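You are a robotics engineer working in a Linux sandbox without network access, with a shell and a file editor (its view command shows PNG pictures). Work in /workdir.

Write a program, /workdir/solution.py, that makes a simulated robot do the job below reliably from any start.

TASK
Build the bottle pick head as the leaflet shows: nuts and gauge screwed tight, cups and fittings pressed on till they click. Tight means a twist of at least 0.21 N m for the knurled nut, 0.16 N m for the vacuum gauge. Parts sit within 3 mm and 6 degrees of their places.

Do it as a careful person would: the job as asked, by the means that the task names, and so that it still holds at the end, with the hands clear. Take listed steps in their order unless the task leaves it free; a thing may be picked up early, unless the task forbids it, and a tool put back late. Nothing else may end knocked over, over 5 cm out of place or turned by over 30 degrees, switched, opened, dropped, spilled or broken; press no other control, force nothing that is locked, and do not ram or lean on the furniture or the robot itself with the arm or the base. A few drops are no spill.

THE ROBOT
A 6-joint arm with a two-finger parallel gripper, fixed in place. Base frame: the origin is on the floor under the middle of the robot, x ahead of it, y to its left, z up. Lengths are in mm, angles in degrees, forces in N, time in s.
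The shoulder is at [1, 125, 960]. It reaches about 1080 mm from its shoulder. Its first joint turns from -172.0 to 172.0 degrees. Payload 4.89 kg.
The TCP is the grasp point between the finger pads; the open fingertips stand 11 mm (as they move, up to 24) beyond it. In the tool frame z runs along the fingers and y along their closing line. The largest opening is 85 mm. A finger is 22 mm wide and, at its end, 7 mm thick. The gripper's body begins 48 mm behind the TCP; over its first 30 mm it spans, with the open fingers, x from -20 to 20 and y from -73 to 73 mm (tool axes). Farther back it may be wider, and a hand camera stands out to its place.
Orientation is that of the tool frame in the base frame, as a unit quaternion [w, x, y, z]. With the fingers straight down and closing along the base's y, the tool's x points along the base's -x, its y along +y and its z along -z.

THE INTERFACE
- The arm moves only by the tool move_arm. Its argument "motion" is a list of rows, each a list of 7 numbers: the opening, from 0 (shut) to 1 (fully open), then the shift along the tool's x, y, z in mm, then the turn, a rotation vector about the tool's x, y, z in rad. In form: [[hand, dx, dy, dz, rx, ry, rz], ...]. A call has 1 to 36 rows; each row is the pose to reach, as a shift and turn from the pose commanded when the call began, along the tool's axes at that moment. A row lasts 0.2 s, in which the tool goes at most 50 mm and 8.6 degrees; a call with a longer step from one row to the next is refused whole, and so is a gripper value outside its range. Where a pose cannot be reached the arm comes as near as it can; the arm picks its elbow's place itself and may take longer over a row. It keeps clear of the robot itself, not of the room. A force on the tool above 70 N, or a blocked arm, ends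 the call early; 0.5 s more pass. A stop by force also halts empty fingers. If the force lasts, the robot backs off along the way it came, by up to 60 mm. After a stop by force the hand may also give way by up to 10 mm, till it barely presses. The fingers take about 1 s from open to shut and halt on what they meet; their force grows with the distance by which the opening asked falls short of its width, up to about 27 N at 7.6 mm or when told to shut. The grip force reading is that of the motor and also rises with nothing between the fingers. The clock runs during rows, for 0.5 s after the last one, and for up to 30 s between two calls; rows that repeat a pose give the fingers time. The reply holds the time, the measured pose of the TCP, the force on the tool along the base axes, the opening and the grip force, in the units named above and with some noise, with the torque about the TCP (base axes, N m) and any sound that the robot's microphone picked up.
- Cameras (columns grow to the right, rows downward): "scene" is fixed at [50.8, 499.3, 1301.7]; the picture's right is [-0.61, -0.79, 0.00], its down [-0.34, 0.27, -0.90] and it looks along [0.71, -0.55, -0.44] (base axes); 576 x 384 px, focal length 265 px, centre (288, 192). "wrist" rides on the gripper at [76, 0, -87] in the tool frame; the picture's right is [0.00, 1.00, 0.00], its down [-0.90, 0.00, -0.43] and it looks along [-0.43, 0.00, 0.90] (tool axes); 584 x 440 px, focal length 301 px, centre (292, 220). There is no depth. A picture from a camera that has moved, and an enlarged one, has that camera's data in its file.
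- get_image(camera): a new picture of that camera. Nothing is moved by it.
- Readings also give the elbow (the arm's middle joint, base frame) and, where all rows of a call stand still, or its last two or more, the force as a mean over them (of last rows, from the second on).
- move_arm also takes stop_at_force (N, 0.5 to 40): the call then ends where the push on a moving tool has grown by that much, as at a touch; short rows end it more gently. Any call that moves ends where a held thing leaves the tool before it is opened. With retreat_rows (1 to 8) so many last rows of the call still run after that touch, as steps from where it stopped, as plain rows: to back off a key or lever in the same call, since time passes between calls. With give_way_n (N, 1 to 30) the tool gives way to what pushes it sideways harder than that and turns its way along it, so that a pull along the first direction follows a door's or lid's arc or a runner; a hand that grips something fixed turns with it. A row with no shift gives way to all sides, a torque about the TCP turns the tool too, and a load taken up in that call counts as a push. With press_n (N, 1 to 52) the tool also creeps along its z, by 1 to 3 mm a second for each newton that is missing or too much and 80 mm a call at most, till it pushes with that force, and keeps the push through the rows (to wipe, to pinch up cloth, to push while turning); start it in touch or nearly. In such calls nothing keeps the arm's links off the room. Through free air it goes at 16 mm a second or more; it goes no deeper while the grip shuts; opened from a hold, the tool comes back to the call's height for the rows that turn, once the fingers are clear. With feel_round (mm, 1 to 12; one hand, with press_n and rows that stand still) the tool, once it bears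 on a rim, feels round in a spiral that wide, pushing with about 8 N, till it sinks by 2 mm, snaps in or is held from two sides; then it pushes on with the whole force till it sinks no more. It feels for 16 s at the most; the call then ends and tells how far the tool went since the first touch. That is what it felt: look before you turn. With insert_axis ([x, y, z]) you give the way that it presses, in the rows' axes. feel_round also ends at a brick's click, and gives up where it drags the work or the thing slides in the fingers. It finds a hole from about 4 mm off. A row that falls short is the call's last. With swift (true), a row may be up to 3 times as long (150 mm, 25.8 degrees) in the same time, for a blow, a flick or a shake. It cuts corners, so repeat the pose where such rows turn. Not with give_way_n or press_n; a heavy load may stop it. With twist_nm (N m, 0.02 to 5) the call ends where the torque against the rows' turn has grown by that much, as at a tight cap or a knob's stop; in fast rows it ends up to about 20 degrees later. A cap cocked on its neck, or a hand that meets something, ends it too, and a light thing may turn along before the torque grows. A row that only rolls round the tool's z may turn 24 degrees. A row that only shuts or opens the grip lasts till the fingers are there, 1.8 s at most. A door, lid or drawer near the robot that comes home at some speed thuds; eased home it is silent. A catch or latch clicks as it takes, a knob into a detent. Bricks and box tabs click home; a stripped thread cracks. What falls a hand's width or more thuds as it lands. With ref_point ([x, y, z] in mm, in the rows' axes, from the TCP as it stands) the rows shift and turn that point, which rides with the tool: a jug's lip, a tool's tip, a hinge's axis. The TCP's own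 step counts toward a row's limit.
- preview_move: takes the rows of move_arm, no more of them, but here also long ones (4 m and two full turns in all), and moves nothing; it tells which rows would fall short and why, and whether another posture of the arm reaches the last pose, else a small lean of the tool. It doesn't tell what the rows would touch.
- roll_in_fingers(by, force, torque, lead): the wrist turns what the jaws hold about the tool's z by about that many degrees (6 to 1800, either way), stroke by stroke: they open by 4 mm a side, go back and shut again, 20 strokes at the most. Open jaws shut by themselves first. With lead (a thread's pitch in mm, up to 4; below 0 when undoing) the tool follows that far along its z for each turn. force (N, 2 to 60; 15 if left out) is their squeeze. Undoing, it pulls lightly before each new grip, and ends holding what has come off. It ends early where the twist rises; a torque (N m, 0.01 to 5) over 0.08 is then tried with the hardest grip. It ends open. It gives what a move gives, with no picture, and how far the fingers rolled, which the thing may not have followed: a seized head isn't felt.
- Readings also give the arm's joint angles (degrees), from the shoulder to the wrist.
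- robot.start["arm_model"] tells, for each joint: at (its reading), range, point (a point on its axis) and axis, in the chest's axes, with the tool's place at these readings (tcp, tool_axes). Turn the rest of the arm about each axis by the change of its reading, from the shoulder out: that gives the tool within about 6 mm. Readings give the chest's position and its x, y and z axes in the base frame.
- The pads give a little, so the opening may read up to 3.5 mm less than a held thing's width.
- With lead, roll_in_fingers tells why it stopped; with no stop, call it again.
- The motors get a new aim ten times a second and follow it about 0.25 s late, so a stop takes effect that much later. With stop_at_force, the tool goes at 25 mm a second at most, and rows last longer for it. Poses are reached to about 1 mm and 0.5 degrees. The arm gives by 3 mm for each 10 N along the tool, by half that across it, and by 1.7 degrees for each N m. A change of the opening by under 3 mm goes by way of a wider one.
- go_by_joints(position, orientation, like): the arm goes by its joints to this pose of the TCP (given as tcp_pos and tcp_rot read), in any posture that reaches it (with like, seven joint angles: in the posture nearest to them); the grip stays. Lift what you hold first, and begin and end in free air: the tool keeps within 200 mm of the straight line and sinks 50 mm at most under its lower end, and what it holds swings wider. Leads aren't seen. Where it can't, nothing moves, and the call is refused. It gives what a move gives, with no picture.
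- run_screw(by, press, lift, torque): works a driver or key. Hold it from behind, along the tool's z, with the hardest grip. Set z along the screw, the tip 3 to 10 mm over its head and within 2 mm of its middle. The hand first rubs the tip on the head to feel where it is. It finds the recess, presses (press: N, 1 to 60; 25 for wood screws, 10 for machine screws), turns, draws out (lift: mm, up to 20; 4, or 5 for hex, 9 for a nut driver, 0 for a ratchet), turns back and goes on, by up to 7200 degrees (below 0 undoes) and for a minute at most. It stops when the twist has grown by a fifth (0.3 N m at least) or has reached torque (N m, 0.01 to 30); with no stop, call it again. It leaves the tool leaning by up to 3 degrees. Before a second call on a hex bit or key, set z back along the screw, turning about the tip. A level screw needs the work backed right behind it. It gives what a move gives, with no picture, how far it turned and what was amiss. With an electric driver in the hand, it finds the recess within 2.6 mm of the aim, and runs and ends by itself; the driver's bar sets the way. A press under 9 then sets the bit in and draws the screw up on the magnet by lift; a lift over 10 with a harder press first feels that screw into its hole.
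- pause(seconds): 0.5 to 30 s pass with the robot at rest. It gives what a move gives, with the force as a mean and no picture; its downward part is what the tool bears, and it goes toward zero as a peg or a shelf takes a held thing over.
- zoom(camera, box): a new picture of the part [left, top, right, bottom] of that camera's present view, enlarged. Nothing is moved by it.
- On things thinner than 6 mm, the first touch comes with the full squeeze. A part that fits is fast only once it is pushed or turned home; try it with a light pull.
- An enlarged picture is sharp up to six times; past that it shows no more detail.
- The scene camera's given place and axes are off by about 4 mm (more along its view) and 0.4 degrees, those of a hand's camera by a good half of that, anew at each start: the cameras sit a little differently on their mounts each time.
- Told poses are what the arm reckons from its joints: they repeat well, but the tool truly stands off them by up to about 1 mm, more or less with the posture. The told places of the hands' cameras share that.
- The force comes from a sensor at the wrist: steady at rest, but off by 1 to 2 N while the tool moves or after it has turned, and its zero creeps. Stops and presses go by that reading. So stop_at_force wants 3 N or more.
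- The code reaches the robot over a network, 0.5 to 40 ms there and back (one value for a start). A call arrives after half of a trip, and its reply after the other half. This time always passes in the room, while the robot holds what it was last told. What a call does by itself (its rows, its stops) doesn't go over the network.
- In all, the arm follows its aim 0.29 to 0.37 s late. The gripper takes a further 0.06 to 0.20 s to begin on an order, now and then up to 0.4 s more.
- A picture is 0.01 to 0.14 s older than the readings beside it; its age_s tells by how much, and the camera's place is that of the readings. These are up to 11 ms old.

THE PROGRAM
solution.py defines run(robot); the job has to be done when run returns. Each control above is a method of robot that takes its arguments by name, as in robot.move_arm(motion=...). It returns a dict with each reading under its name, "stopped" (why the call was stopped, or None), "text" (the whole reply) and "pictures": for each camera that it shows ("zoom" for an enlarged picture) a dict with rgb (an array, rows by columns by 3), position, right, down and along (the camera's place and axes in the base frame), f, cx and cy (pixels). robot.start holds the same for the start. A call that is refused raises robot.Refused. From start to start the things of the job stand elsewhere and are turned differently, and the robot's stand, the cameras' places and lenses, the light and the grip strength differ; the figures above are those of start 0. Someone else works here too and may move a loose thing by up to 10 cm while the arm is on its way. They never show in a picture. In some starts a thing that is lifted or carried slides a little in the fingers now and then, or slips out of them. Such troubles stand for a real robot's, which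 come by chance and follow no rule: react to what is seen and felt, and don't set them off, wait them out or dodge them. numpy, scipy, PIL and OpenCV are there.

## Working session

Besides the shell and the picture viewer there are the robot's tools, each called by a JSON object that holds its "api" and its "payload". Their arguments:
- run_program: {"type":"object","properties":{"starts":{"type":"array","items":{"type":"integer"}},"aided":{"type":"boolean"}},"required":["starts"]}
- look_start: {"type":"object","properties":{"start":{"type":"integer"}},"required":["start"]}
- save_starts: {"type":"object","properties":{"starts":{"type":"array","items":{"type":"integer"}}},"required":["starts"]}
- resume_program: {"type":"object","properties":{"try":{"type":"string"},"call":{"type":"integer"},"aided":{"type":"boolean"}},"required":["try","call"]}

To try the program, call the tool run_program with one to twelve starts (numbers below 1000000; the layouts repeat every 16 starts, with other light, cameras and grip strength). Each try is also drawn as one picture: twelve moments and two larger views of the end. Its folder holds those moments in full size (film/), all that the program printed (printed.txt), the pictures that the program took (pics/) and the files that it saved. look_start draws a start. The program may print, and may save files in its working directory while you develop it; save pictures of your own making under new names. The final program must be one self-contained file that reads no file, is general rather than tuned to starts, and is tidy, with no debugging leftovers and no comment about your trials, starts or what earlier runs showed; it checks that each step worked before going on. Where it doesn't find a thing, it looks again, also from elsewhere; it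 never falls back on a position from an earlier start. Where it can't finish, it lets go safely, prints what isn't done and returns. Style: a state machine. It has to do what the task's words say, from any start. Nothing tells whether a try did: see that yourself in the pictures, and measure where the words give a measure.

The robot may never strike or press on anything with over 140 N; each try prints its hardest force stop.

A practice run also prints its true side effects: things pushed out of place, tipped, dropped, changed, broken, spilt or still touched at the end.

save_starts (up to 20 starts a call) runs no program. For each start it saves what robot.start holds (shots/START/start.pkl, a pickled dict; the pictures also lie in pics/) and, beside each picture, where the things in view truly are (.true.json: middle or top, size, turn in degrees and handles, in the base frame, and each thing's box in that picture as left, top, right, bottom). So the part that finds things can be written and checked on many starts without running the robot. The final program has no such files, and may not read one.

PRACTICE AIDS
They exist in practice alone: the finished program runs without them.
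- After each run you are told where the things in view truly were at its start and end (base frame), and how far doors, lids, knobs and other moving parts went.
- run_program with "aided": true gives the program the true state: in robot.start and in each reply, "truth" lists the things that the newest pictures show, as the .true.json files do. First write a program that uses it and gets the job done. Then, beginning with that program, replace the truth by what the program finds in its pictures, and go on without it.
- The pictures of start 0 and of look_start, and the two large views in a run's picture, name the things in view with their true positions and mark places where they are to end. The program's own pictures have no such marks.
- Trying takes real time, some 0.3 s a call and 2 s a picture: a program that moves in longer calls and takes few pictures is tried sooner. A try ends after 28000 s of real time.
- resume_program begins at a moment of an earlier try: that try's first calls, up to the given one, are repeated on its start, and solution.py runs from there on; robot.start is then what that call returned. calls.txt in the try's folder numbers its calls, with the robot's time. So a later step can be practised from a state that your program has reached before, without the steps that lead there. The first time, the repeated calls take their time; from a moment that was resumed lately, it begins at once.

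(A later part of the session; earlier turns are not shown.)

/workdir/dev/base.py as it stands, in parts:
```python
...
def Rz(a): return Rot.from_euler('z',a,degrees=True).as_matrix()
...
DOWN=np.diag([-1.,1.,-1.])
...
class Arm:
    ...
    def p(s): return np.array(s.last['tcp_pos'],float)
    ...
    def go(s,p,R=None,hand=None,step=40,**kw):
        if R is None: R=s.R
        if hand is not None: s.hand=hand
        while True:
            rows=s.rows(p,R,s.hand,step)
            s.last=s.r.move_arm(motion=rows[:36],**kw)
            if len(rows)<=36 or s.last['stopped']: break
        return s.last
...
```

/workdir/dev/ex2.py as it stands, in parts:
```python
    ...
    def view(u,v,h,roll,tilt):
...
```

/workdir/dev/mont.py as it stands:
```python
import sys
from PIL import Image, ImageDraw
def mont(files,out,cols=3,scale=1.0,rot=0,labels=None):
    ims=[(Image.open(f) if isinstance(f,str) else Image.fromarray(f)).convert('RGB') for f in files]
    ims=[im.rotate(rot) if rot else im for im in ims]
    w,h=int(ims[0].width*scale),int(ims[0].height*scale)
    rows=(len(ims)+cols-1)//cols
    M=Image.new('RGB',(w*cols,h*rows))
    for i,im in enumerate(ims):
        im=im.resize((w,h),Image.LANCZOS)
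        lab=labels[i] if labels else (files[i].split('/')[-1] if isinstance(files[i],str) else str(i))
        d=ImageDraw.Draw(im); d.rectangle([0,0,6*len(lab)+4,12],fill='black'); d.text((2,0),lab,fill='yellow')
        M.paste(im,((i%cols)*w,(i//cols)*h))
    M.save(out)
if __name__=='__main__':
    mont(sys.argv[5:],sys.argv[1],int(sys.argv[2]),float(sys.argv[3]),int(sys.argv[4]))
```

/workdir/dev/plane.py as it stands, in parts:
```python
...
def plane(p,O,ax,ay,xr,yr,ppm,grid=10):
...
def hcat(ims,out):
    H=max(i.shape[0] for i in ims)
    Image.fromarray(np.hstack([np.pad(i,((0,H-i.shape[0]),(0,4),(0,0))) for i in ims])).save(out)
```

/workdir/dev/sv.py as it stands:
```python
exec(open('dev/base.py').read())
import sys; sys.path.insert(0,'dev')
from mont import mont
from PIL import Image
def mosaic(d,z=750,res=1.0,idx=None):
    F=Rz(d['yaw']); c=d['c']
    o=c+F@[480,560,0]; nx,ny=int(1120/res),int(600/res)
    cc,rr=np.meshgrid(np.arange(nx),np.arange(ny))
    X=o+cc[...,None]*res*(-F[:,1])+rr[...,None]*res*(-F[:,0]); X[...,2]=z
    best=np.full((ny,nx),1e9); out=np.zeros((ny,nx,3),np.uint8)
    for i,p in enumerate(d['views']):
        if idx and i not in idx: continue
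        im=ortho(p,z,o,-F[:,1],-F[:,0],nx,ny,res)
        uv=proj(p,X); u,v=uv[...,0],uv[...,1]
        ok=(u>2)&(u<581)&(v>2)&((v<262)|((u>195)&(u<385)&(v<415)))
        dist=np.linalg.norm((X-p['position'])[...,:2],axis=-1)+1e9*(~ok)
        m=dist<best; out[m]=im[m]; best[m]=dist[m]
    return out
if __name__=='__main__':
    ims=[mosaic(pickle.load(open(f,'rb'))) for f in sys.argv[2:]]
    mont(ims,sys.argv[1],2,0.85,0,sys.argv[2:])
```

View /workdir/tmp/m.png

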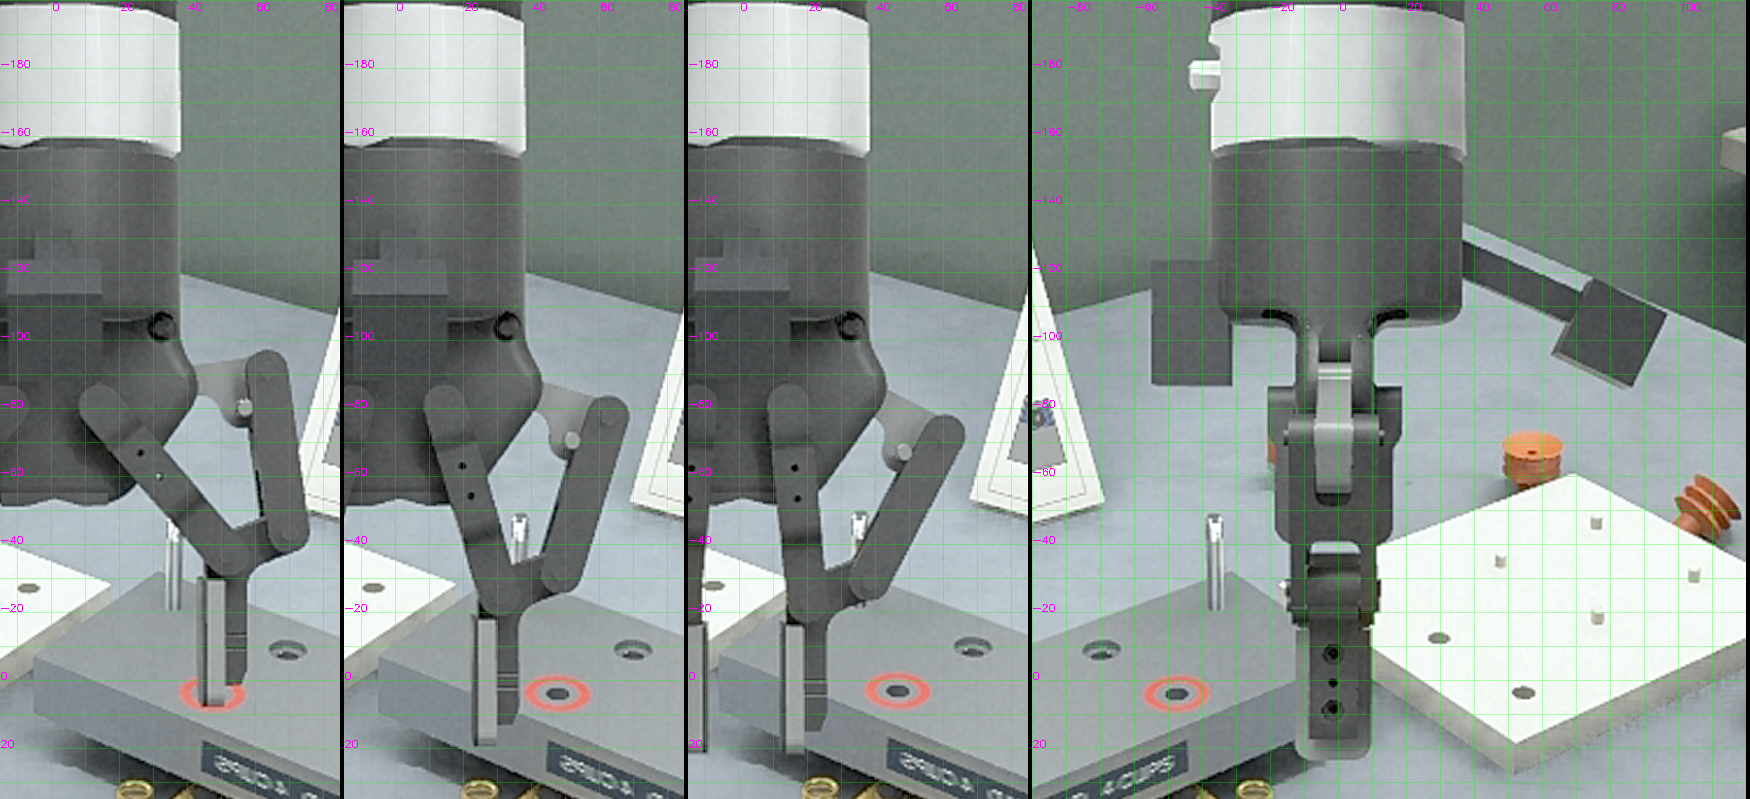

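```bash
cd /workdir
python3 -c "
exec(open('dev/plane.py').read())
d=pickle.load(open('runs/007_start0/geo.pkl','rb'))
ims=[]
ims.append(plane(d['manz'][1],[770,295,792],[0,-1,0],[0,0,-1],(-15,15),(-70,5),9,5))
ims.append(plane(d['blue'][1],[656,129,740],[0,-1,0],[0,0,-1],(-15,15),(-40,5),9,5))
ims.append(plane(d['nut'][1],[648,188,740],[0,-1,0],[0,0,-1],(-18,18),(-25,5),9,5))
ims.append(plane(d['cup'][1],[600,-193,740],[0,-1,0],[0,0,-1],(-20,20),(-40,5),9,5))
ims.append(plane(d['stem'][1],[788,401,744],[0,-1,0],[0,0,-1],(-15,15),(-100,-5),8,5))
hcat(ims,'tmp/m.png')
a=plane(d['man'][1],[695,150,740],[0,-1,0],[0,0,-1],(-190,190),(-120,20),3,10)
b=plane(d['top'][1],[720,150,792],[0,-1,0],[-1,0,0],(-190,190),(-100,50),3,10)
c=plane(d['bar'][1],[583,189,760],Rz(-5)@[0,-1,0],Rz(-5)@[-1,0,0],(-190,190),(-40,40),3,10)
e=plane(d['topz'][1],[770,228,792],[0,-1,0],[-1,0,0],(-15,15),(-15,15),12,2)
hcat([np.vstack([a,b,c]),e],'tmp/m2.png')
"
```

```text
(no output)
```

View /workdir/tmp/m.png

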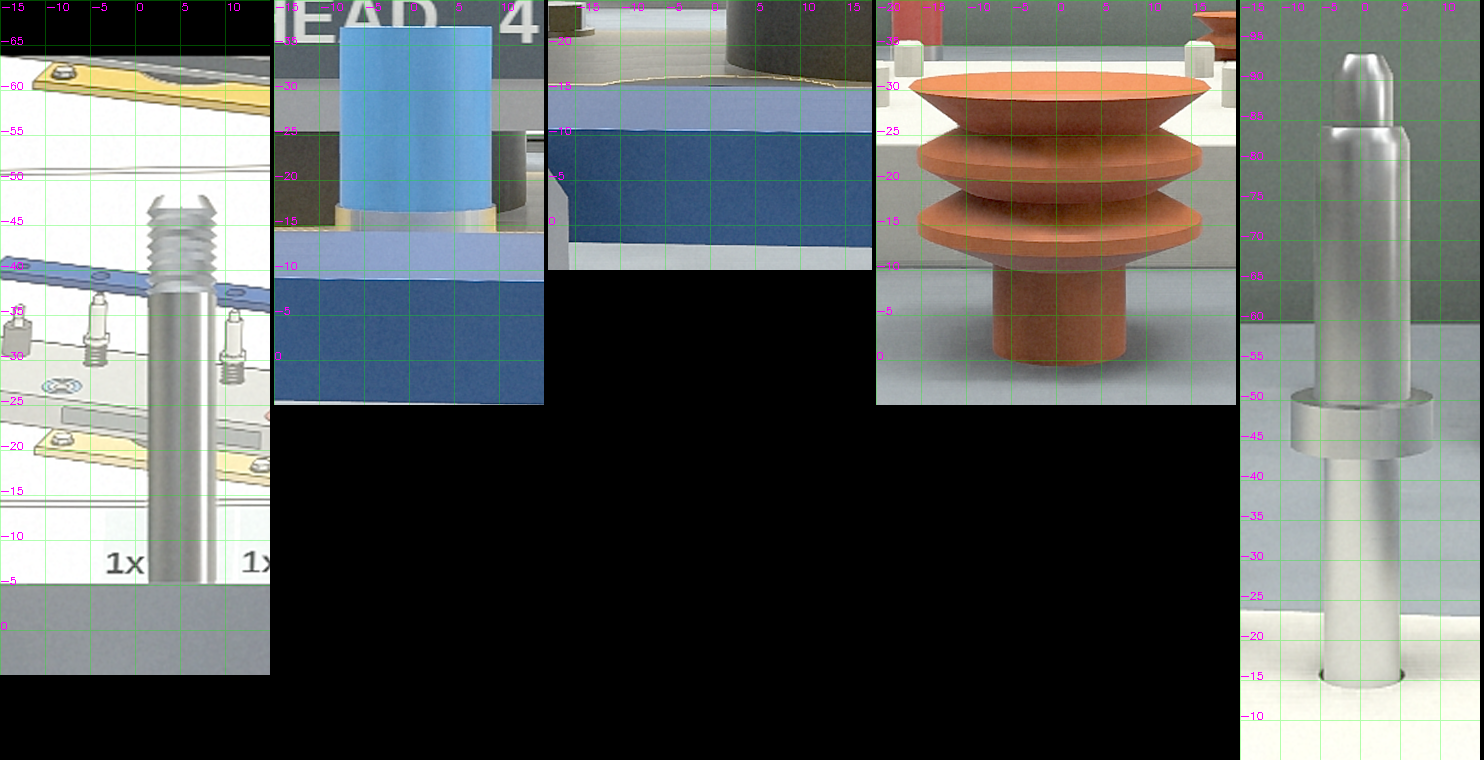

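View /workdir/tmp/m2.png

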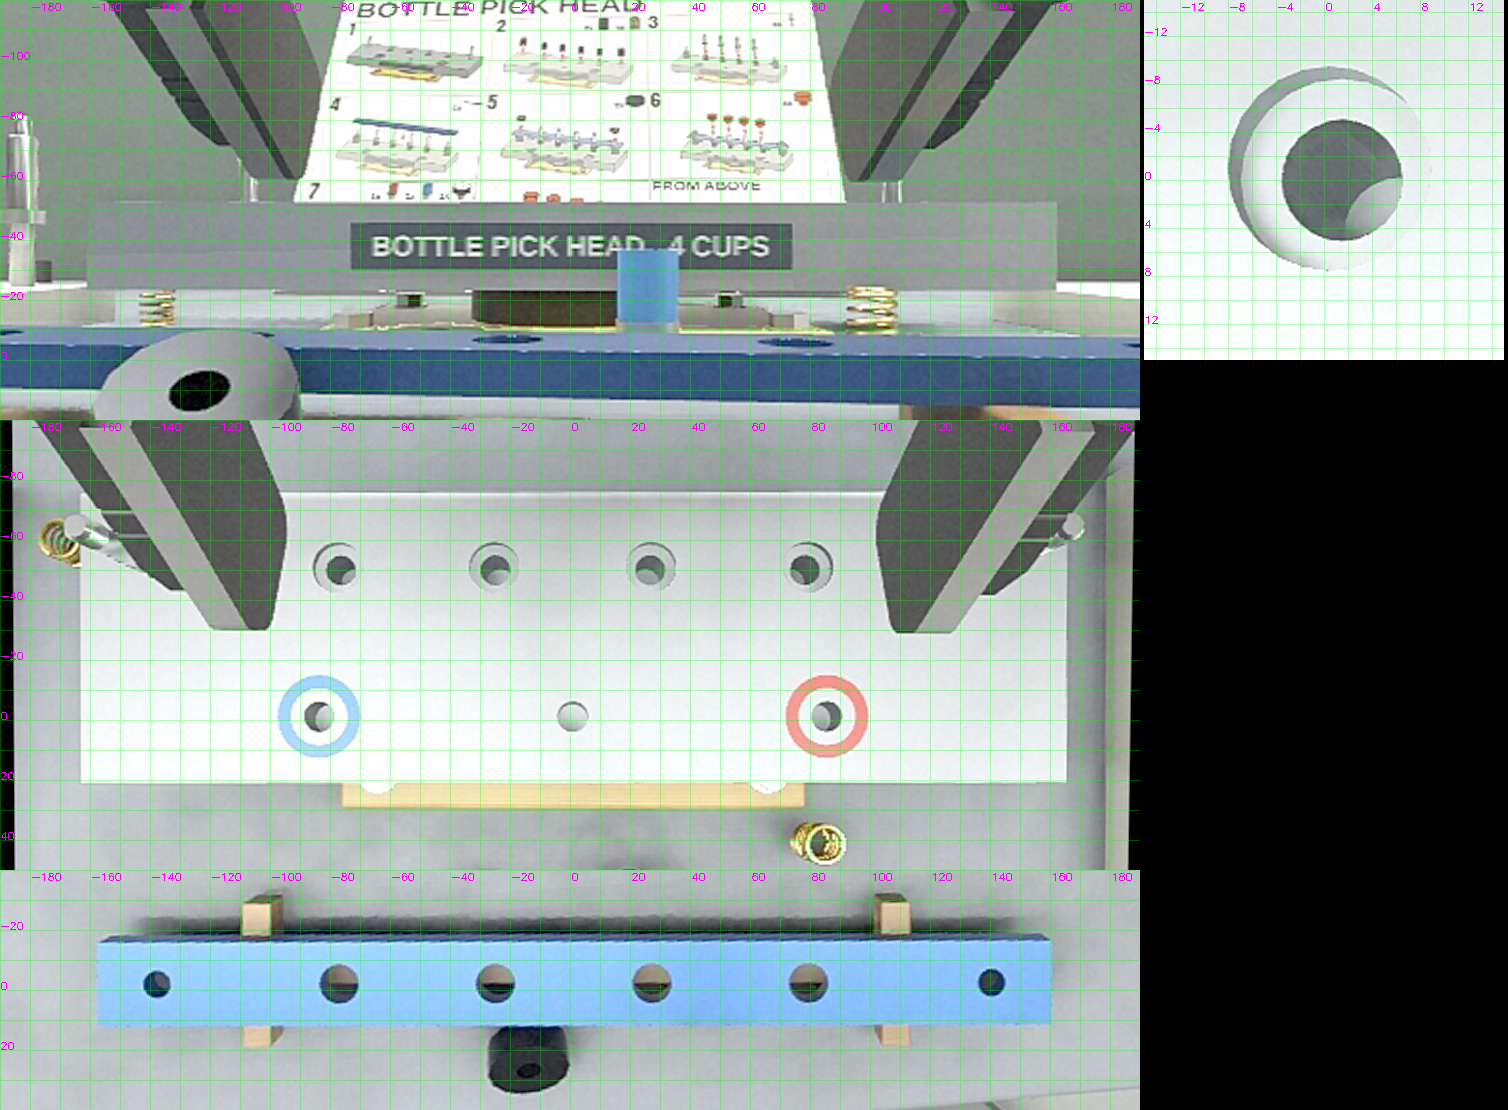

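```bash
cd /workdir
cat > dev/ex4.py <<'EOF'
def run(robot):
    np.set_printoptions(suppress=True,linewidth=200)
    a=Arm(robot)
    a.go([760,200,900],DOWN)
    r=robot.pause(seconds=3); p0=np.array(r['tcp_pos']); cmd=np.zeros(3)
    print(p0,r['tcp_rot'])
    def mv(d,n=1,still=0,waits=3):
        nonlocal cmd
        d=np.array(d,float); cmd=cmd+d; t=DOWN.T@d
        rows=[[1,*map(float,t*k/n),0,0,0] for k in range(1,n+1)]
        r=robot.move_arm(motion=rows+[rows[-1]]*still)
        o=[np.array(r['tcp_pos'])-p0-cmd]
        for i in range(waits):
            r=robot.pause(seconds=0.5); o.append(np.array(r['tcp_pos'])-p0-cmd)
        print(d,still,' '.join(str(x.round(1)) for x in o),r['tcp_rot'],r['wrist_force'])
    mv([0,0,0]); mv([0,0,0])
    mv([-80,0,0],2); mv([80,0,0],2); mv([0,80,0],2); mv([0,-80,0],2); mv([0,0,80],2); mv([0,0,-80],2)
    mv([-80,0,0],2,4); mv([80,0,0],2,4); mv([0,80,0],2,4); mv([0,-80,0],2,4)
    for i in range(4): mv([0,0.3,0],waits=2)
    for i in range(3): mv([0,-0.3,0],waits=2)
    for i in range(3): mv([0.3,0,0],waits=2)
    for i in range(3): mv([0,0,-5],3,waits=2)
    for i in range(2): mv([0,0,5],3,waits=2)
EOF
cat dev/base.py dev/ex4.py > solution.py
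```

```text
(no output)
```

{"api": "run_program", "payload": {"starts": [0]}}

```text
start 0: the program ran to its end; ended at 105 s after 95 calls; force stops 0; side effects: none; picture: runs/008_start0/film.png
truly, at the start (base frame, mm): coil spring middle [603.0, 575.0, 752.0], turned -80.0 degrees; cup stem middle [803.0, 556.0, 790.0], turned -5.0 degrees; coil spring middle [788.0, 339.0, 752.0], turned 152.0 degrees; cup stem middle [798.0, 504.0, 790.0], turned -5.0 degrees; coil spring middle [884.0, 531.0, 752.0], turned 141.0 degrees; cup stem middle [793.0, 453.0, 790.0], turned -5.0 degrees; coil spring middle [675.0, 57.0, 752.0], turned 145.0 degrees; cup stem middle [788.0, 401.0, 790.0], turned -5.0 degrees; spacer sleeve middle [886.0, 465.0, 754.0], turned -27.0 degrees; spacer sleeve middle [715.0, 462.0, 772.0], turned 118.0 degrees; keeper bar middle [583.0, 189.0, 756.0], turned -95.0 degrees; suction cup middle [681.0, -302.0, 755.0], turned 72.0 degrees; suction cup middle [746.0, -283.0, 754.0], turned -23.0 degrees; suction cup middle [600.0, -193.0, 755.0], turned -8.0 degrees; suction cup middle [840.0, -249.0, 755.0], turned 38.0 degrees; knurled nut middle [557.0, 208.0, 750.0], turned 120.0 degrees
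truly, at the end (base frame, mm): coil spring middle [603.0, 575.0, 752.0], turned -80.0 degrees; cup stem middle [803.0, 556.0, 790.0], turned -5.0 degrees; coil spring middle [788.0, 339.0, 752.0], turned 152.0 degrees; cup stem middle [798.0, 504.0, 790.0], turned -5.0 degrees; coil spring middle [884.0, 531.0, 752.0], turned 141.0 degrees; cup stem middle [793.0, 453.0, 790.0], turned -5.0 degrees; coil spring middle [675.0, 57.0, 752.0], turned 145.0 degrees; cup stem middle [788.0, 401.0, 790.0], turned -5.0 degrees; spacer sleeve middle [886.0, 465.0, 754.0], turned -27.0 degrees; spacer sleeve middle [715.0, 462.0, 772.0], turned 118.0 degrees; keeper bar middle [583.0, 189.0, 756.0], turned -95.0 degrees; suction cup middle [681.0, -302.0, 755.0], turned 72.0 degrees; suction cup middle [746.0, -283.0, 754.0], turned -23.0 degrees; suction cup middle [600.0, -193.0, 755.0], turned -8.0 degrees; suction cup middle [840.0, -249.0, 755.0], turned 38.0 degrees; knurled nut middle [557.0, 208.0, 750.0], turned 120.0 degrees
1.0, 0.0] [0.0, 0.0, 0.0]
[  0. -80.   0.] 0 [0.1 0.3 0.1] [0.  0.5 0.1] [0.  0.5 0.1] [0.  0.5 0.1] [-0.001, -0.001, 1.0, 0.0] [0.2, -0.1, -0.4]
[ 0.  0. 80.] 0 [ 0.6  0.6 -0.1] [ 0.7  0.6 -0.4] [ 0.7  0.6 -0.3] [ 0.7  0.6 -0.3] [-0.001, -0.001, 1.0, 0.0] [-0.1, -0.1, -0.3]
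[  0.   0. -80.] 0 [ 0.5  0.6 -0.1] [0.6 0.6 0.3] [0.6 0.6 0.3] [0.6 0.6 0.3] [-0.001, -0.001, 1.0, 0.0] [-0.6, -0.1, 0.0]
[-80.   0.   0.] 4 [0.4 0.3 0. ] [ 0.4  0.3 -0.1] [ 0.4  0.3 -0.1] [ 0.4  0.3 -0.1] [-0.001, -0.001, 1.0, 0.0] [-0.2, -0.3, 0.2]
[80.  0.  0.] 4 [ 0.3  0.2 -0.3] [ 0.3  0.2 -0.3] [ 0.3  0.2 -0.3] [ 0.3  0.2 -0.3] [-0.001, 0.0, 1.0, 0.0] [-0.5, 0.3, -0.3]
[ 0. 80.  0.] 4 [1.  0.5 0.1] [0.9 0.4 0.1] [1.  0.4 0.1] [1.  0.4 0.1] [-0.001, 0.0, 1.0, 0.0] [-0.1, -0.2, 0.1]
[  0. -80.   0.] 4 [0.  0.6 0.1] [0.  0.6 0.1] [0.  0.5 0.1] [0.  0.5 0.1] [-0.001, -0.001, 1.0, 0.0] [0.1, -0.1, 0.3]
[0.  0.3 0. ] 0 [0.  0.3 0.1] [0.  0.2 0.1] [0.  0.2 0.1] [-0.001, -0.001, 1.0, 0.0] [-0.5, -0.4, 0.2]
[0.  0.3 0. ] 0 [ 0.  -0.1  0.1] [ 0.  -0.1  0.1] [ 0.  -0.   0.1] [-0.001, -0.001, 1.0, 0.0] [-0.4, 0.1, 0.2]
[0.  0.3 0. ] 0 [0.8 0.3 0. ] [0.8 0.2 0. ] [0.8 0.2 0. ] [-0.001, -0.001, 1.0, 0.0] [-0.3, -0.6, 0.1]
[0.  0.3 0. ] 0 [ 0.8 -0.1  0. ] [ 0.8 -0.1  0. ] [ 0.8 -0.1  0. ] [-0.001, -0.001, 1.0, 0.0] [-0.2, -0.4, -0.4]
[ 0.  -0.3  0. ] 0 [0.8 0.2 0. ] [0.8 0.2 0. ] [0.8 0.2 0. ] [-0.001, -0.001, 1.0, 0.0] [-0.2, -0.1, 0.0]
[ 0.  -0.3  0. ] 0 [0.8 0.5 0. ] [0.8 0.5 0. ] [0.8 0.5 0. ] [-0.001, -0.001, 1.0, 0.0] [-0.5, 0.2, 0.0]
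[ 0.  -0.3  0. ] 0 [0.4 0.2 0. ] [0.4 0.3 0. ] [0.4 0.3 0. ] [-0.001, -0.001, 1.0, 0.0] [-0.5, -0.3, -0.2]
[0.3 0.  0. ] 0 [0.1 0.3 0. ] [0.1 0.3 0. ] [0.1 0.3 0. ] [-0.001, -0.001, 1.0, 0.0] [-0.6, 0.1, -0.1]
[0.3 0.  0. ] 0 [0.9 0.4 0. ] [0.9 0.3 0. ] [0.9 0.4 0. ] [-0.001, -0.001, 1.0, 0.0] [-0.5, -0.4, -0.3]
[0.3 0.  0. ] 0 [0.6 0.3 0. ] [0.5 0.4 0. ] [0.6 0.3 0. ] [-0.001, -0.001, 1.0, 0.0] [-0.8, -0.4, 0.0]
[ 0.  0. -5.] 0 [ 0.6  0.3 -0.3] [ 0.6  0.3 -0.1] [ 0.6  0.3 -0.1] [-0.001, -0.001, 1.0, 0.0] [-0.6, -0.2, 0.3]
[ 0.  0. -5.] 0 [ 0.6  0.3 -0.3] [ 0.6  0.3 -0.1] [ 0.6  0.3 -0.2] [-0.001, -0.001, 1.0, 0.0] [0.2, -0.1, 0.2]
[ 0.  0. -5.] 0 [ 0.7  0.4 -0.5] [ 0.7  0.4 -0.4] [ 0.7  0.4 -0.4] [-0.001, -0.001, 1.0, 0.0] [-0.2, -0.2, 0.0]
[0. 0. 5.] 0 [ 0.5  0.4 -0.2] [ 0.5  0.4 -0.3] [ 0.5  0.4 -0.2] [-0.001, -0.001, 1.0, 0.0] [-0.4, -0.6, -0.2]
[0. 0. 5.] 0 [ 0.5  0.5 -0.1] [ 0.5  0.5 -0.3] [ 0.5  0.5 -0.2] [-0.001, -0.001, 1.0, 0.0] [-0.3, -0.6, -0.4]
```

```bash
cd /workdir && head -3 runs/008_start0/printed.txt
```

```text
[759.4 199.3 900.5] [-0.001, -0.001, 1.0, 0.0]
[0. 0. 0.] 0 [0. 0. 0.] [0. 0. 0.] [0. 0. 0.] [0. 0. 0.] [-0.001, -0.001, 1.0, 0.0] [-0.2, -0.3, -0.1]
[0. 0. 0.] 0 [0. 0. 0.] [0. 0. 0.] [0. 0. 0.] [0. 0. 0.] [-0.001, -0.001, 1.0, 0.0] [-0.2, -0.5, 0.3]
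```

```bash
cd /workdir && python3 -c "
exec(open('dev/base.py').read())
T=[];M=[]
for s in list(range(18))+[32,33]:
    d=pickle.load(open(f'shots/{s}/start.pkl','rb')); w=d['pictures']['wrist']
    R=np.array(d['arm_model']['tool_axes']).T
    T.append(R.T@(w['position']-d['tcp_pos'])); M.append(R.T@np.stack([w['right'],w['down'],w['along']],1))
print(np.mean(T,0),np.std(T,0),np.mean(M,0).round(5),np.std(M,0).max())
"
mkdir -p src && cat > src/a_core.py <<'EOF'
"""Builds the bottle pick head as its leaflet shows.

Lengths are in mm and angles in degrees.  The job is a state machine (class
Job, at the end); the sections before it hold the geometry, the arm, the
vision, the model of the bench and the grasp planner that it uses.
"""
import itertools
from dataclasses import dataclass

import cv2
import numpy as np
from scipy.ndimage import gaussian_filter1d
from scipy.optimize import least_squares
from scipy.spatial.transform import Rotation

# ---------------------------------------------------------------- geometry

X, Y, Z = np.eye(3)
DOWN = np.diag([-1.0, 1.0, -1.0])


def vec(*values):
    return np.array(values, float)


def norm(v):
    return np.linalg.norm(v, axis=-1)


def unit(v):
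    return v / np.maximum(norm(v), 1e-9)[..., None]


def turn(axis, degrees):
    return Rotation.from_rotvec(unit(axis) * np.radians(degrees)).as_matrix()


def angle(a, b):
    return np.degrees(np.arccos(np.clip(np.sum(unit(a) * unit(b), -1), -1, 1)))


def heading(v):
    return np.degrees(np.arctan2(v[1], v[0]))


def across(axis):
    """Two unit vectors at right angles to the axis and to each other."""
    a = unit(np.cross(Z, axis) if abs(axis[2]) < 0.999 else np.cross(Y, axis))
    return a, np.cross(axis, a)


def swing(a, b):
    """The shortest rotation that takes direction a to direction b."""
    normal = np.cross(a, b)
    return turn(normal if norm(normal) > 1e-9 else across(a)[0], angle(a, b))


def circle(count):
    t = np.linspace(0, 2 * np.pi, count, endpoint=False)
    return np.stack([np.cos(t), np.sin(t), 0 * t], 1)


@dataclass
class Pose:
    p: np.ndarray
    R: np.ndarray

    def out(self, local):
        return self.p + np.asarray(local, float) @ self.R.T

    def into(self, point):
        return (np.asarray(point, float) - self.p) @ self.R

    def shifted(self, shift):
        return Pose(self.p + shift, self.R)

    def turned(self, rotation, about):
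        return Pose(about + rotation @ (self.p - about), rotation @ self.R)

    def rotvec_to(self, other):
        return Rotation.from_matrix(self.R.T @ other.R).as_rotvec()

    def steps_to(self, other, step, turn_step):
        """Evenly spaced poses after this one, up to and with the other."""
        shift, rotvec = other.p - self.p, self.rotvec_to(other)
        count = max(1, int(np.ceil(max(norm(shift) / step, np.degrees(norm(rotvec)) / turn_step))))
        shares = np.arange(1, count + 1) / count
        turns = Rotation.from_rotvec(shares[:, None] * rotvec).as_matrix()
        return [Pose(self.p + s * shift, self.R @ t) for s, t in zip(shares, turns)]


# --------------------------------------------------------------------- arm

UPPER_ARM, FOREARM, SIDE_OFFSET, WRIST_LINK, TOOL_LENGTH = 425.0, 392.0, 134.0, 100.0, 242.2
FULL_OPENING = 85.0
CAMERA = Pose(vec(76.0, 0, -87.15), np.array([[0, -0.90269, -0.43029], [1, 0, 0], [0, -0.43029, 0.90269]]))


def fingertip(opening):
    """How far the fingertips stand beyond the TCP."""
    return np.sqrt(57.2 ** 2 - (opening / 2 - 5) ** 2) - 32.6


class Arm:
    """Moves the tool to poses in the base frame and keeps the last readings."""

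    def __init__(self, robot):
        self.robot = robot
        model = robot.start["arm_model"]
        self.base = np.add(robot.start["chest position"], model["point"][0])
        self.limits = np.delete(np.array(model["range"], float), 2, 0)
        self.reply = robot.start
        self.aim = self.pose
        self.opening = min(self.width, FULL_OPENING)

    @property
    def pose(self):
        w, x, y, z = self.reply["tcp_rot"]
        return Pose(vec(*self.reply["tcp_pos"]), Rotation.from_quat([x, y, z, w]).as_matrix())

    @property
    def width(self):
        return self.reply["grip_width"]

    @property
    def force(self):
        return vec(*self.reply["wrist_force"])

    def solve(self, pose):
        """Joint angles for a pose (elbow up), and the chain of points from the elbow to the wrist."""
        x, z = pose.R[:, 0], pose.R[:, 2]
        wrist = pose.p - TOOL_LENGTH * z - self.base
        q1 = np.arctan2(wrist[1], wrist[0]) - np.arcsin(min(1, SIDE_OFFSET / norm(wrist[:2])))
        ahead, left = vec(np.cos(q1), np.sin(q1), 0), vec(-np.sin(q1), np.cos(q1), 0)
        link = unit((z @ ahead) * Z - z[2] * ahead)
        fore = wrist - WRIST_LINK * link
        r, h = fore @ ahead, fore[2]
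        q3 = np.arccos(np.clip((r * r + h * h - UPPER_ARM ** 2 - FOREARM ** 2) / (2 * UPPER_ARM * FOREARM), -1, 1))
        q2 = np.arctan2(r, h) - np.arctan2(FOREARM * np.sin(q3), UPPER_ARM + FOREARM * np.cos(q3))
        q4 = q2 + q3 + np.arctan2(link[2], link @ ahead)
        q5 = np.arccos(z @ left)
        q6 = np.arctan2(link @ pose.R[:, 1], -link @ x)
        elbow = UPPER_ARM * (np.sin(q2) * ahead + np.cos(q2) * Z)
        chain = self.base + np.array([elbow, fore - 127 * left, fore, wrist])
        return np.degrees([q1, q2, q3, q4, q5, q6]), chain

    def reaches(self, pose, bend=12):
        joints, chain = self.solve(pose)
        inside = np.all(joints > self.limits[:, 0] + 4) and np.all(joints < self.limits[:, 1] - 4)
        return bool(inside and bend < joints[2] < 150 and 15 < joints[4] < 165
                    and norm((chain[2] - self.base)[:2]) > 230)

    def take(self, reply, aim=None):
        """Keeps a reply; the commanded pose is the given one unless the readings say otherwise."""
        self.reply, now = reply, None
        now = self.pose
        if aim is None or reply["stopped"]:
            self.aim = now
        else:
            off = np.degrees(norm(now.rotvec_to(aim)))
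            self.aim = Pose(now.p + np.clip(aim.p - now.p, -1, 1), aim.R if off < 0.3 else now.R)
        return reply

    def follow(self, poses, **options):
        """One row for each pose, in as many calls as that takes; ends early if a call is stopped."""
        for first in range(0, len(poses), 36):
            chunk, aim = poses[first:first + 36], self.aim
            rows = [[self.opening / FULL_OPENING, *aim.into(q.p), *aim.rotvec_to(q)] for q in chunk]
            self.take(self.robot.move_arm(motion=np.array(rows).tolist(), **options), chunk[-1])
            if self.reply["stopped"]:
                break
        return self.reply

    def move(self, goal, step=30.0, turn_step=7.0, settle=2, **options):
        return self.follow(self.aim.steps_to(goal, step, turn_step) + [goal] * settle, **options)

    def trim(self, goal, within=0.25):
        """Nudges the tool until its reading is at the goal, as the joints stick a little."""
        for _ in range(5):
            error = goal.p - self.pose.p
            if norm(error[:2]) < within:
                break
            self.move(self.aim.shifted(0.7 * error))

    def grip(self, opening):
        self.opening = float(np.clip(opening, 0, FULL_OPENING))
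        return self.follow([self.aim] * 3)

    def rest(self, seconds=0.5):
        self.reply = self.robot.pause(seconds=seconds)
        return self.reply

EOF
sed -i 's/        self.reply, now = reply, None/        self.reply = reply/' src/a_core.py
cat > src/b_view.py <<'EOF'

# ----------------------------------------------------------------- cameras

class View:
    """A picture and the pose of its camera, corrected for how that sits on its mount."""

    def __init__(self, picture, mount=np.zeros(6)):
        self.rgb = np.ascontiguousarray(picture["rgb"], np.uint8)
        self.f = picture["f"]
        self.centre = vec(picture["cx"], picture["cy"]) - 0.5
        axes = np.stack([picture["right"], picture["down"], picture["along"]], 1)
        self.told = Pose(vec(*picture["position"]), Rotation.from_matrix(axes).as_matrix())
        tool_axes = self.told.R @ CAMERA.R.T
        self.tool = Pose(self.told.p - tool_axes @ CAMERA.p, tool_axes)
        self.remount(mount)

    def remount(self, mount):
        twist = Rotation.from_rotvec(mount[3:], degrees=True).as_matrix()
        self.eye = Pose(self.told.out(mount[:3]), self.told.R @ twist)

    def project(self, points):
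        local = self.eye.into(points)
        return self.centre + self.f * local[..., :2] / np.maximum(local[..., 2:], 1e-3)

    def ray(self, pixels):
        flat = (np.asarray(pixels, float) - self.centre) / self.f
        return unit(flat @ self.eye.R[:, :2].T + self.eye.R[:, 2])

    def on_level(self, pixels, height):
        ray = self.ray(pixels)
        return self.eye.p + ray * (height - self.eye.p[2]) / ray[..., 2:]

    def scale(self, point):
        """Pixels per mm at a point."""
        return self.f / max(self.eye.into(point)[2], 1.0)

    def inside(self, pixels, margin=0):
        size = vec(*self.rgb.shape[1::-1]) - 1
        return np.all((pixels >= margin) & (pixels <= size - margin), -1)


def sample(image, pixels):
    """Image values at a two-dimensional array of pixel positions."""
    pixels = np.clip(pixels, -9999, 9999).astype(np.float32)
    return cv2.remap(image, pixels[..., 0], pixels[..., 1], cv2.INTER_LINEAR, borderMode=cv2.BORDER_REPLICATE)


def blurred(image, sigma):
    return cv2.GaussianBlur(image.astype(np.float32), (0, 0), sigma)


def grid(frame, us, vs, height=0.0):
    """Points of a level grid in a frame; rows go with its first axis, columns with its second."""
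    u, v = np.meshgrid(us, vs, indexing="ij")
    return frame.out(np.stack([u, v, np.full(u.shape, height)], -1))


class Eye:
    """Takes pictures with the wrist camera."""

    def __init__(self, robot, arm):
        self.robot, self.arm = robot, arm
        self.mount = np.zeros(6)
        self.lens = View(robot.start["pictures"]["wrist"])

    def whole(self):
        return View(self.robot.get_image(camera="wrist")["pictures"]["wrist"], self.mount)

    def close_up(self, point, span):
        """An enlarged picture that shows span mm round a point."""
        local = CAMERA.into(self.arm.pose.into(point))
        size = vec(*self.lens.rgb.shape[1::-1])
        half = size / 2 / np.clip(size[1] * local[2] / (self.lens.f * span), 1.2, 6)
        middle = np.clip(self.lens.centre + self.lens.f * local[:2] / local[2], half, size - half)
        box = [int(round(v)) for v in (*(middle - half), *(middle + half))]
        return View(self.robot.zoom(camera="wrist", box=box)["pictures"]["zoom"], self.mount)


def fit_circle(view, image, centre, radius, reach):
    """Centre and radius of the level circle at which the image falls off outward, and the misfit."""
    spokes = circle(72)
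    design = np.c_[spokes[:, :2], np.ones(len(spokes))]
    for width in (reach, min(reach, 2.0), 0.8):
        radii = np.arange(max(radius - width, 0.5), radius + width, 0.03)
        values = sample(image, view.project(centre + spokes[:, None] * radii[:, None]))
        edge = radii[gaussian_filter1d(values, 6, axis=1, order=1, mode="nearest").argmin(1)]
        fit = least_squares(lambda x: design @ x - edge, [0, 0, radius], loss="soft_l1", f_scale=0.05)
        centre, radius = centre + vec(*fit.x[:2], 0), max(fit.x[2], 1.0)
    return centre, radius, np.median(abs(fit.fun))


def redness(view):
    image = blurred(view.rgb, 1.0)
    return image[..., 0] - image[..., 2]

EOF
cat > dev/mech_head.py <<'EOF'

import pickle
np.set_printoptions(suppress=True,linewidth=200,precision=2)
STD={'t','tcp_pos','tcp_rot','wrist_force','wrist_torque','grip_width','grasp_force','joint angles','elbow',"joints allow a turn about the tool's z of",'chest position','chest axes'}
def say(tag,r):
    extra=[l for l in r['text'].split('\n') if l.split(':')[0] not in STD]
    print(tag,r['t'],r['tcp_pos'],'F',r['wrist_force'],'T',r['wrist_torque'],'w',r['grip_width'],'|',r['stopped'],'|',extra)
def calib(arm,eye,rings):
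    obs=[]
    for i,L in ((0,[(0,0,70),(-110,0,70),(0,0,170),(0,-25,80)]),(1,[(0,20,80),(110,0,70),(0,0,70)])):
        for roll,tilt,h in L:
            R=turn(Z,roll)@turn(Y,tilt)@DOWN
            arm.move(Pose(rings[i]-R[:,2]*h,R),settle=3)
            for j in (0,1):
                if j!=i and h<100: continue
                v=eye.close_up(rings[j],60)
                c,r,e=fit_circle(v,redness(v)*(2*j-1),rings[j],13.9,6)
                obs.append((j,v,v.project(c)))
    def res(x):
        o=[]
        for j,v,uv in obs:
            v.remount(x[:6]); P=x[6+3*j:9+3*j]
            o.append((v.project(P)-uv)/v.f*180)
        return np.r_[np.ravel(o),x[:3]*0.03,x[3:6]*0.4]
    x=least_squares(res,np.r_[np.zeros(6),rings[0],rings[1]]).x
    print('cal',x,res(x)[:-6].std())
    eye.mount=x[:6]
    b,r=x[6:9],x[9:12]
    return Pose((b+r)/2,turn(Z,heading(b-r)-90))
PICS=[]
def pick(arm,eye,xy,zb,dia,tip,yaw=0,extra=14):
    R=turn(Z,yaw)@DOWN
    arm.opening=dia+extra
    P=Pose(vec(*xy,zb+tip+fingertip(dia)),R)
    arm.move(Pose(vec(*arm.aim.p[:2],930),arm.aim.R),settle=0)
    arm.move(Pose(vec(*xy,930),R),settle=0); arm.move(P.shifted(Z*35))
    PICS.append(('pre',dia,eye.close_up(vec(*xy,zb+tip),70)))
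    r=arm.move(P,step=5,stop_at_force=6)
    if r['stopped']: say('DESC',r)
    say('grip',arm.grip(0))
    arm.move(P.shifted(Z*30),step=6,settle=0)
    say('lift',arm.move(Pose(vec(*xy,960),R)))
    return tip+fingertip(dia)
def hover(arm,eye,T,L,yaw=0,up=4):
    R=turn(Z,yaw)@DOWN
    arm.move(Pose(vec(*T[:2],960),R),settle=0)
    arm.move(Pose(T+Z*(L+30),R))
    PICS.append(('hand',L,eye.close_up(arm.pose.out([0,0,max(L-15,15)]),70)))
    g=Pose(T+Z*(L+up),R); arm.move(g,step=10); arm.trim(g)
    print('  hover err',arm.pose.p-g.p,'contact z',(T[2]+L).round(1))
    return g
def leave(arm,eye,dia,T):
    say('open',arm.grip(dia+12))
    arm.move(arm.aim.shifted(Z*50),step=10)
    PICS.append(('after',0,eye.close_up(T+Z*10,80)))
def truth(robot,T):
    r=robot.get_image(camera='wrist')
    for t in r.get('truth',[]):
        if norm(vec(*t['centre'][:2])-T[:2])<15: print('    TRUE',t['name'],t['centre'],t['tilt'],t['yaw'])
EOF
cat > dev/ex5.py <<'EOF'
def run(robot):
    arm=Arm(robot); eye=Eye(robot,arm)
    M=calib(arm,eye,[vec(720,235,792),vec(720,65,792)])
    try:
        for xy,zb,v in (((715,462),758,140),((886,465),740,-140)):
            if v<0:
                R=turn(Z,25)@turn(Y,-15)@DOWN; arm.opening=36
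                C=vec(886,465,758); P=Pose(C-R[:,2]*16,R)
                arm.move(P.shifted(Z*150)); arm.move(P.shifted(Z*30)); arm.move(P,step=5,stop_at_force=6); arm.grip(0); arm.move(P.shifted(Z*150))
                Q=P.shifted(vec(-286,-15,0)); arm.move(Q.shifted(Z*150)); arm.move(Q.shifted(Z*5)); say('set',arm.move(Q.shifted(-Z*3),step=1,stop_at_force=3)); arm.grip(36); arm.move(Q.shifted(Z*50),step=10)
                xy=(600,450)
            L=pick(arm,eye,xy,zb,20,10)
            T=M.out([50,v,47.5]); g=hover(arm,eye,T,L)
            say('sleeve',arm.move(g.shifted(-Z*54),step=2,stop_at_force=4,settle=0))
            leave(arm,eye,20,T-Z*30); truth(robot,T)
        for xy,v,yaw in (((603,575),78,0),((788,339),26,90),((675,57),-26,0)):
            L=pick(arm,eye,xy,740,16,10,yaw)
            T=M.out([50,v,0]); g=hover(arm,eye,T,L,90)
            say('spring',arm.move(g.shifted(-Z*11),step=1,stop_at_force=4,settle=0))
            leave(arm,eye,16,T); truth(robot,T)
    finally:
        pickle.dump([(a,b,v.__dict__|dict(told=v.told.__dict__,tool=v.tool.__dict__,eye=v.eye.__dict__)) for a,b,v in PICS],open('pics.pkl','wb'))
EOF
cat src/a_core.py src/b_view.py dev/mech_head.py dev/ex5.py > solution.py
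```

```text
[ 75.739797    0.3059975 -87.235511 ] [0.60768889 0.81017235 0.11862767] [[-1.0000e-04 -9.0279e-01 -4.3005e-01]
 [ 1.0000e+00 -6.0000e-05 -1.2000e-04]
 [ 8.0000e-05 -4.3006e-01  9.0280e-01]] 0.0010014708844724345
```

{"api": "run_program", "payload": {"starts": [0], "aided": true}}

```text
start 0: the program ran to its end; ended at 217 s after 131 calls; force stops 0; side effects: none; picture: runs/009_start0/film.png
truly, at the start (base frame, mm): coil spring middle [603.0, 575.0, 752.0], turned -80.0 degrees; cup stem middle [803.0, 556.0, 790.0], turned -5.0 degrees; coil spring middle [788.0, 339.0, 752.0], turned 152.0 degrees; cup stem middle [798.0, 504.0, 790.0], turned -5.0 degrees; coil spring middle [884.0, 531.0, 752.0], turned 141.0 degrees; cup stem middle [793.0, 453.0, 790.0], turned -5.0 degrees; coil spring middle [675.0, 57.0, 752.0], turned 145.0 degrees; cup stem middle [788.0, 401.0, 790.0], turned -5.0 degrees; spacer sleeve middle [886.0, 465.0, 754.0], turned -27.0 degrees; spacer sleeve middle [715.0, 462.0, 772.0], turned 118.0 degrees; keeper bar middle [583.0, 189.0, 756.0], turned -95.0 degrees; suction cup middle [681.0, -302.0, 755.0], turned 72.0 degrees; suction cup middle [746.0, -283.0, 754.0], turned -23.0 degrees; suction cup middle [600.0, -193.0, 755.0], turned -8.0 degrees; suction cup middle [840.0, -249.0, 755.0], turned 38.0 degrees; knurled nut middle [557.0, 208.0, 750.0], turned 120.0 degrees
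truly, at the end (base frame, mm): coil spring middle [770.0, 228.0, 800.0], turned 11.0 degrees; cup stem middle [803.0, 556.0, 790.0], turned -5.0 degrees; coil spring middle [768.0, 166.0, 800.0], turned 177.0 degrees; cup stem middle [798.0, 504.0, 790.0], turned -5.0 degrees; coil spring middle [884.0, 531.0, 752.0], turned 141.0 degrees; cup stem middle [793.0, 453.0, 790.0], turned -5.0 degrees; coil spring middle [770.0, 112.0, 800.0], turned 179.0 degrees; cup stem middle [788.0, 401.0, 790.0], turned -5.0 degrees; spacer sleeve middle [770.0, 9.0, 806.0], turned -12.0 degrees; spacer sleeve middle [770.0, 290.0, 806.0], turned 117.0 degrees; keeper bar middle [583.0, 189.0, 756.0], turned -95.0 degrees; suction cup middle [681.0, -302.0, 755.0], turned 72.0 degrees; suction cup middle [746.0, -283.0, 754.0], turned -23.0 degrees; suction cup middle [600.0, -193.0, 755.0], turned -8.0 degrees; suction cup middle [840.0, -249.0, 755.0], turned 38.0 degrees; knurled nut middle [557.0, 208.0, 750.0], turned 120.0 degrees
0.03, 0.28]']
lift 131.7 [602.3, 575.7, 961.0] F [0.3, -0.3, -0.3] T [0.04, 0.01, -0.01] w 15.3 | None | ['mean force: [-0.17, -0.4, -0.01]']
  hover err [-0.12  0.79  0.22] contact z 827.2
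spring 147.7 [769.6, 229.3, 823.1] F [-0.2, -0.4, 0.5] T [0.06, -0.03, 0.02] w 15.3 | stopped in row 12: the force on the tool changed by as much as was asked; the commanded pose now lies on the row's line, as far along as the tool got | ["stopped in row 12: the force on the tool changed by as much as was asked; the commanded pose now lies on the row's line, as far along as the tool got"]
open 149.4 [769.5, 229.3, 823.1] F [-0.1, 0.0, 0.1] T [0.01, 0.0, 0.02] w 28.6 | None | ['mean force: [-0.05, -0.17, 0.38]']
    TRUE coil spring [770.0, 228.0, 800.0] 0 11.0
grip 161.0 [788.5, 338.3, 774.6] F [0.2, -0.1, 0.3] T [0.01, 0.01, 0.0] w 15.6 | None | ['mean force: [-0.04, 0.06, -0.01]']
lift 165.0 [788.1, 338.5, 959.9] F [-0.3, 0.0, -0.4] T [-0.01, -0.03, -0.01] w 15.6 | None | ['mean force: [-0.44, -0.04, -0.18]']
  hover err [-0.65 -0.31 -0.28] contact z 827.2
spring 179.0 [770.3, 176.3, 827.0] F [-0.1, 0.3, 0.1] T [-0.02, -0.01, 0.01] w 15.6 | stopped in row 9: the force on the tool changed by as much as was asked; the commanded pose now lies on the row's line, as far along as the tool got | ["stopped in row 9: the force on the tool changed by as much as was asked; the commanded pose now lies on the row's line, as far along as the tool got"]
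open 180.6 [770.3, 176.3, 827.0] F [-0.1, 0.1, 0.2] T [-0.01, 0.0, 0.0] w 28.6 | None | ['mean force: [-0.12, -0.02, 0.06]']
    TRUE coil spring [768.0, 166.0, 800.0] 89 177.0
grip 194.2 [674.0, 57.8, 774.6] F [-0.4, 0.3, 0.2] T [-0.06, -0.04, -0.02] w 15.6 | None | ['mean force: [-0.43, 0.09, -0.13]']
lift 198.1 [675.0, 57.4, 960.2] F [-0.4, 0.3, -0.7] T [-0.05, -0.06, -0.02] w 15.6 | None | ['mean force: [-0.6, 0.24, -0.36]']
  hover err [ 0.23 -0.41  0.02] contact z 827.2
spring 213.3 [770.2, 124.5, 826.8] F [0.2, 0.4, 0.4] T [-0.07, -0.01, 0.0] w 15.6 | stopped in row 8: the force on the tool changed by as much as was asked; the commanded pose now lies on the row's line, as far along as the tool got | ["stopped in row 8: the force on the tool changed by as much as was asked; the commanded pose now lies on the row's line, as far along as the tool got"]
open 214.8 [770.2, 124.6, 826.7] F [-0.1, 0.4, -0.3] T [-0.05, -0.02, 0.0] w 28.6 | None | ['mean force: [-0.08, 0.42, -0.16]']
    TRUE coil spring [770.0, 112.0, 800.0] 89 179.0
```

```bash
cd /workdir && head -16 runs/009_start0/printed.txt | cut -c1-130 && cat > dev/showpics.py <<'EOF'
import pickle,sys
sys.path.insert(0,'dev')
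from mont import mont
d=pickle.load(open(sys.argv[1]+'/pics.pkl','rb'))
idx=[int(i) for i in sys.argv[4:]] or range(len(d))
mont([d[i][2]['rgb'] for i in idx],'tmp/m.png',int(sys.argv[2]),float(sys.argv[3]),180,[f'{i} {d[i][0]}' for i in idx])
EOF
python3 dev/showpics.py runs/009_start0 4 0.6 1 2 7 8
```

```text
cal [  0.69  -0.78  -2.47   0.11   0.24   0.   720.12 236.26 792.49 720.2   66.11 792.83] 0.07553168597132102
grip 37.6 [715.2, 462.1, 792.6] F [-0.4, -0.1, 0.3] T [0.02, -0.06, 0.01] w 18.7 | None | ['mean force: [-0.22, -0.09, -0.02]']
lift 41.3 [715.0, 462.0, 959.5] F [-0.7, -0.1, -0.4] T [0.02, -0.09, 0.0] w 18.7 | None | ['mean force: [-0.65, -0.05, -0.21]']
  hover err [ 0.3  -0.11  0.06] contact z 874.5
sleeve 60.9 [770.3, 290.4, 826.8] F [-0.4, 0.3, 1.0] T [-0.03, -0.08, 0.02] w 18.7 | stopped in row 27: the force on the tool chan
open 62.5 [770.3, 290.4, 826.7] F [-0.3, 0.3, 0.5] T [-0.04, -0.04, 0.02] w 32.0 | None | ['mean force: [-0.02, 0.04, 0.57]']
    TRUE spacer sleeve [770.0, 290.0, 806.0] 0 117.0
set 83.1 [596.2, 448.1, 772.8] F [-0.4, -0.4, 0.1] T [0.06, -0.03, 0.03] w 19.7 | stopped in row 8: the force on the tool changed 
grip 96.6 [599.9, 450.0, 774.2] F [-0.1, -0.1, -0.1] T [0.01, 0.0, -0.01] w 18.7 | None | ['mean force: [-0.13, -0.14, -0.12]']
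lift 100.5 [599.3, 449.9, 959.7] F [-0.8, -0.1, -0.6] T [0.01, -0.1, -0.01] w 18.7 | None | ['mean force: [-0.52, -0.14, -0.24]']
  hover err [ 0.18 -0.11  0.06] contact z 874.5
sleeve 111.4 [770.4, 11.0, 862.4] F [-0.3, 0.1, 0.2] T [-0.04, -0.06, 0.02] w 18.7 | stopped in row 10: the force on the tool chan
open 113.0 [770.4, 11.0, 862.4] F [-0.4, 0.0, -0.4] T [-0.01, -0.06, 0.03] w 32.0 | None | ['mean force: [-0.33, 0.0, -0.08]']
    TRUE spacer sleeve [770.0, 9.0, 806.0] 0 -12.0
grip 127.8 [603.5, 575.1, 775.3] F [-0.3, -0.2, 0.1] T [0.04, -0.03, 0.0] w 15.3 | None | ['mean force: [0.0, -0.03, 0.28]']
lift 131.7 [602.3, 575.7, 961.0] F [0.3, -0.3, -0.3] T [0.04, 0.01, -0.01] w 15.3 | None | ['mean force: [-0.17, -0.4, -0.01]']
```

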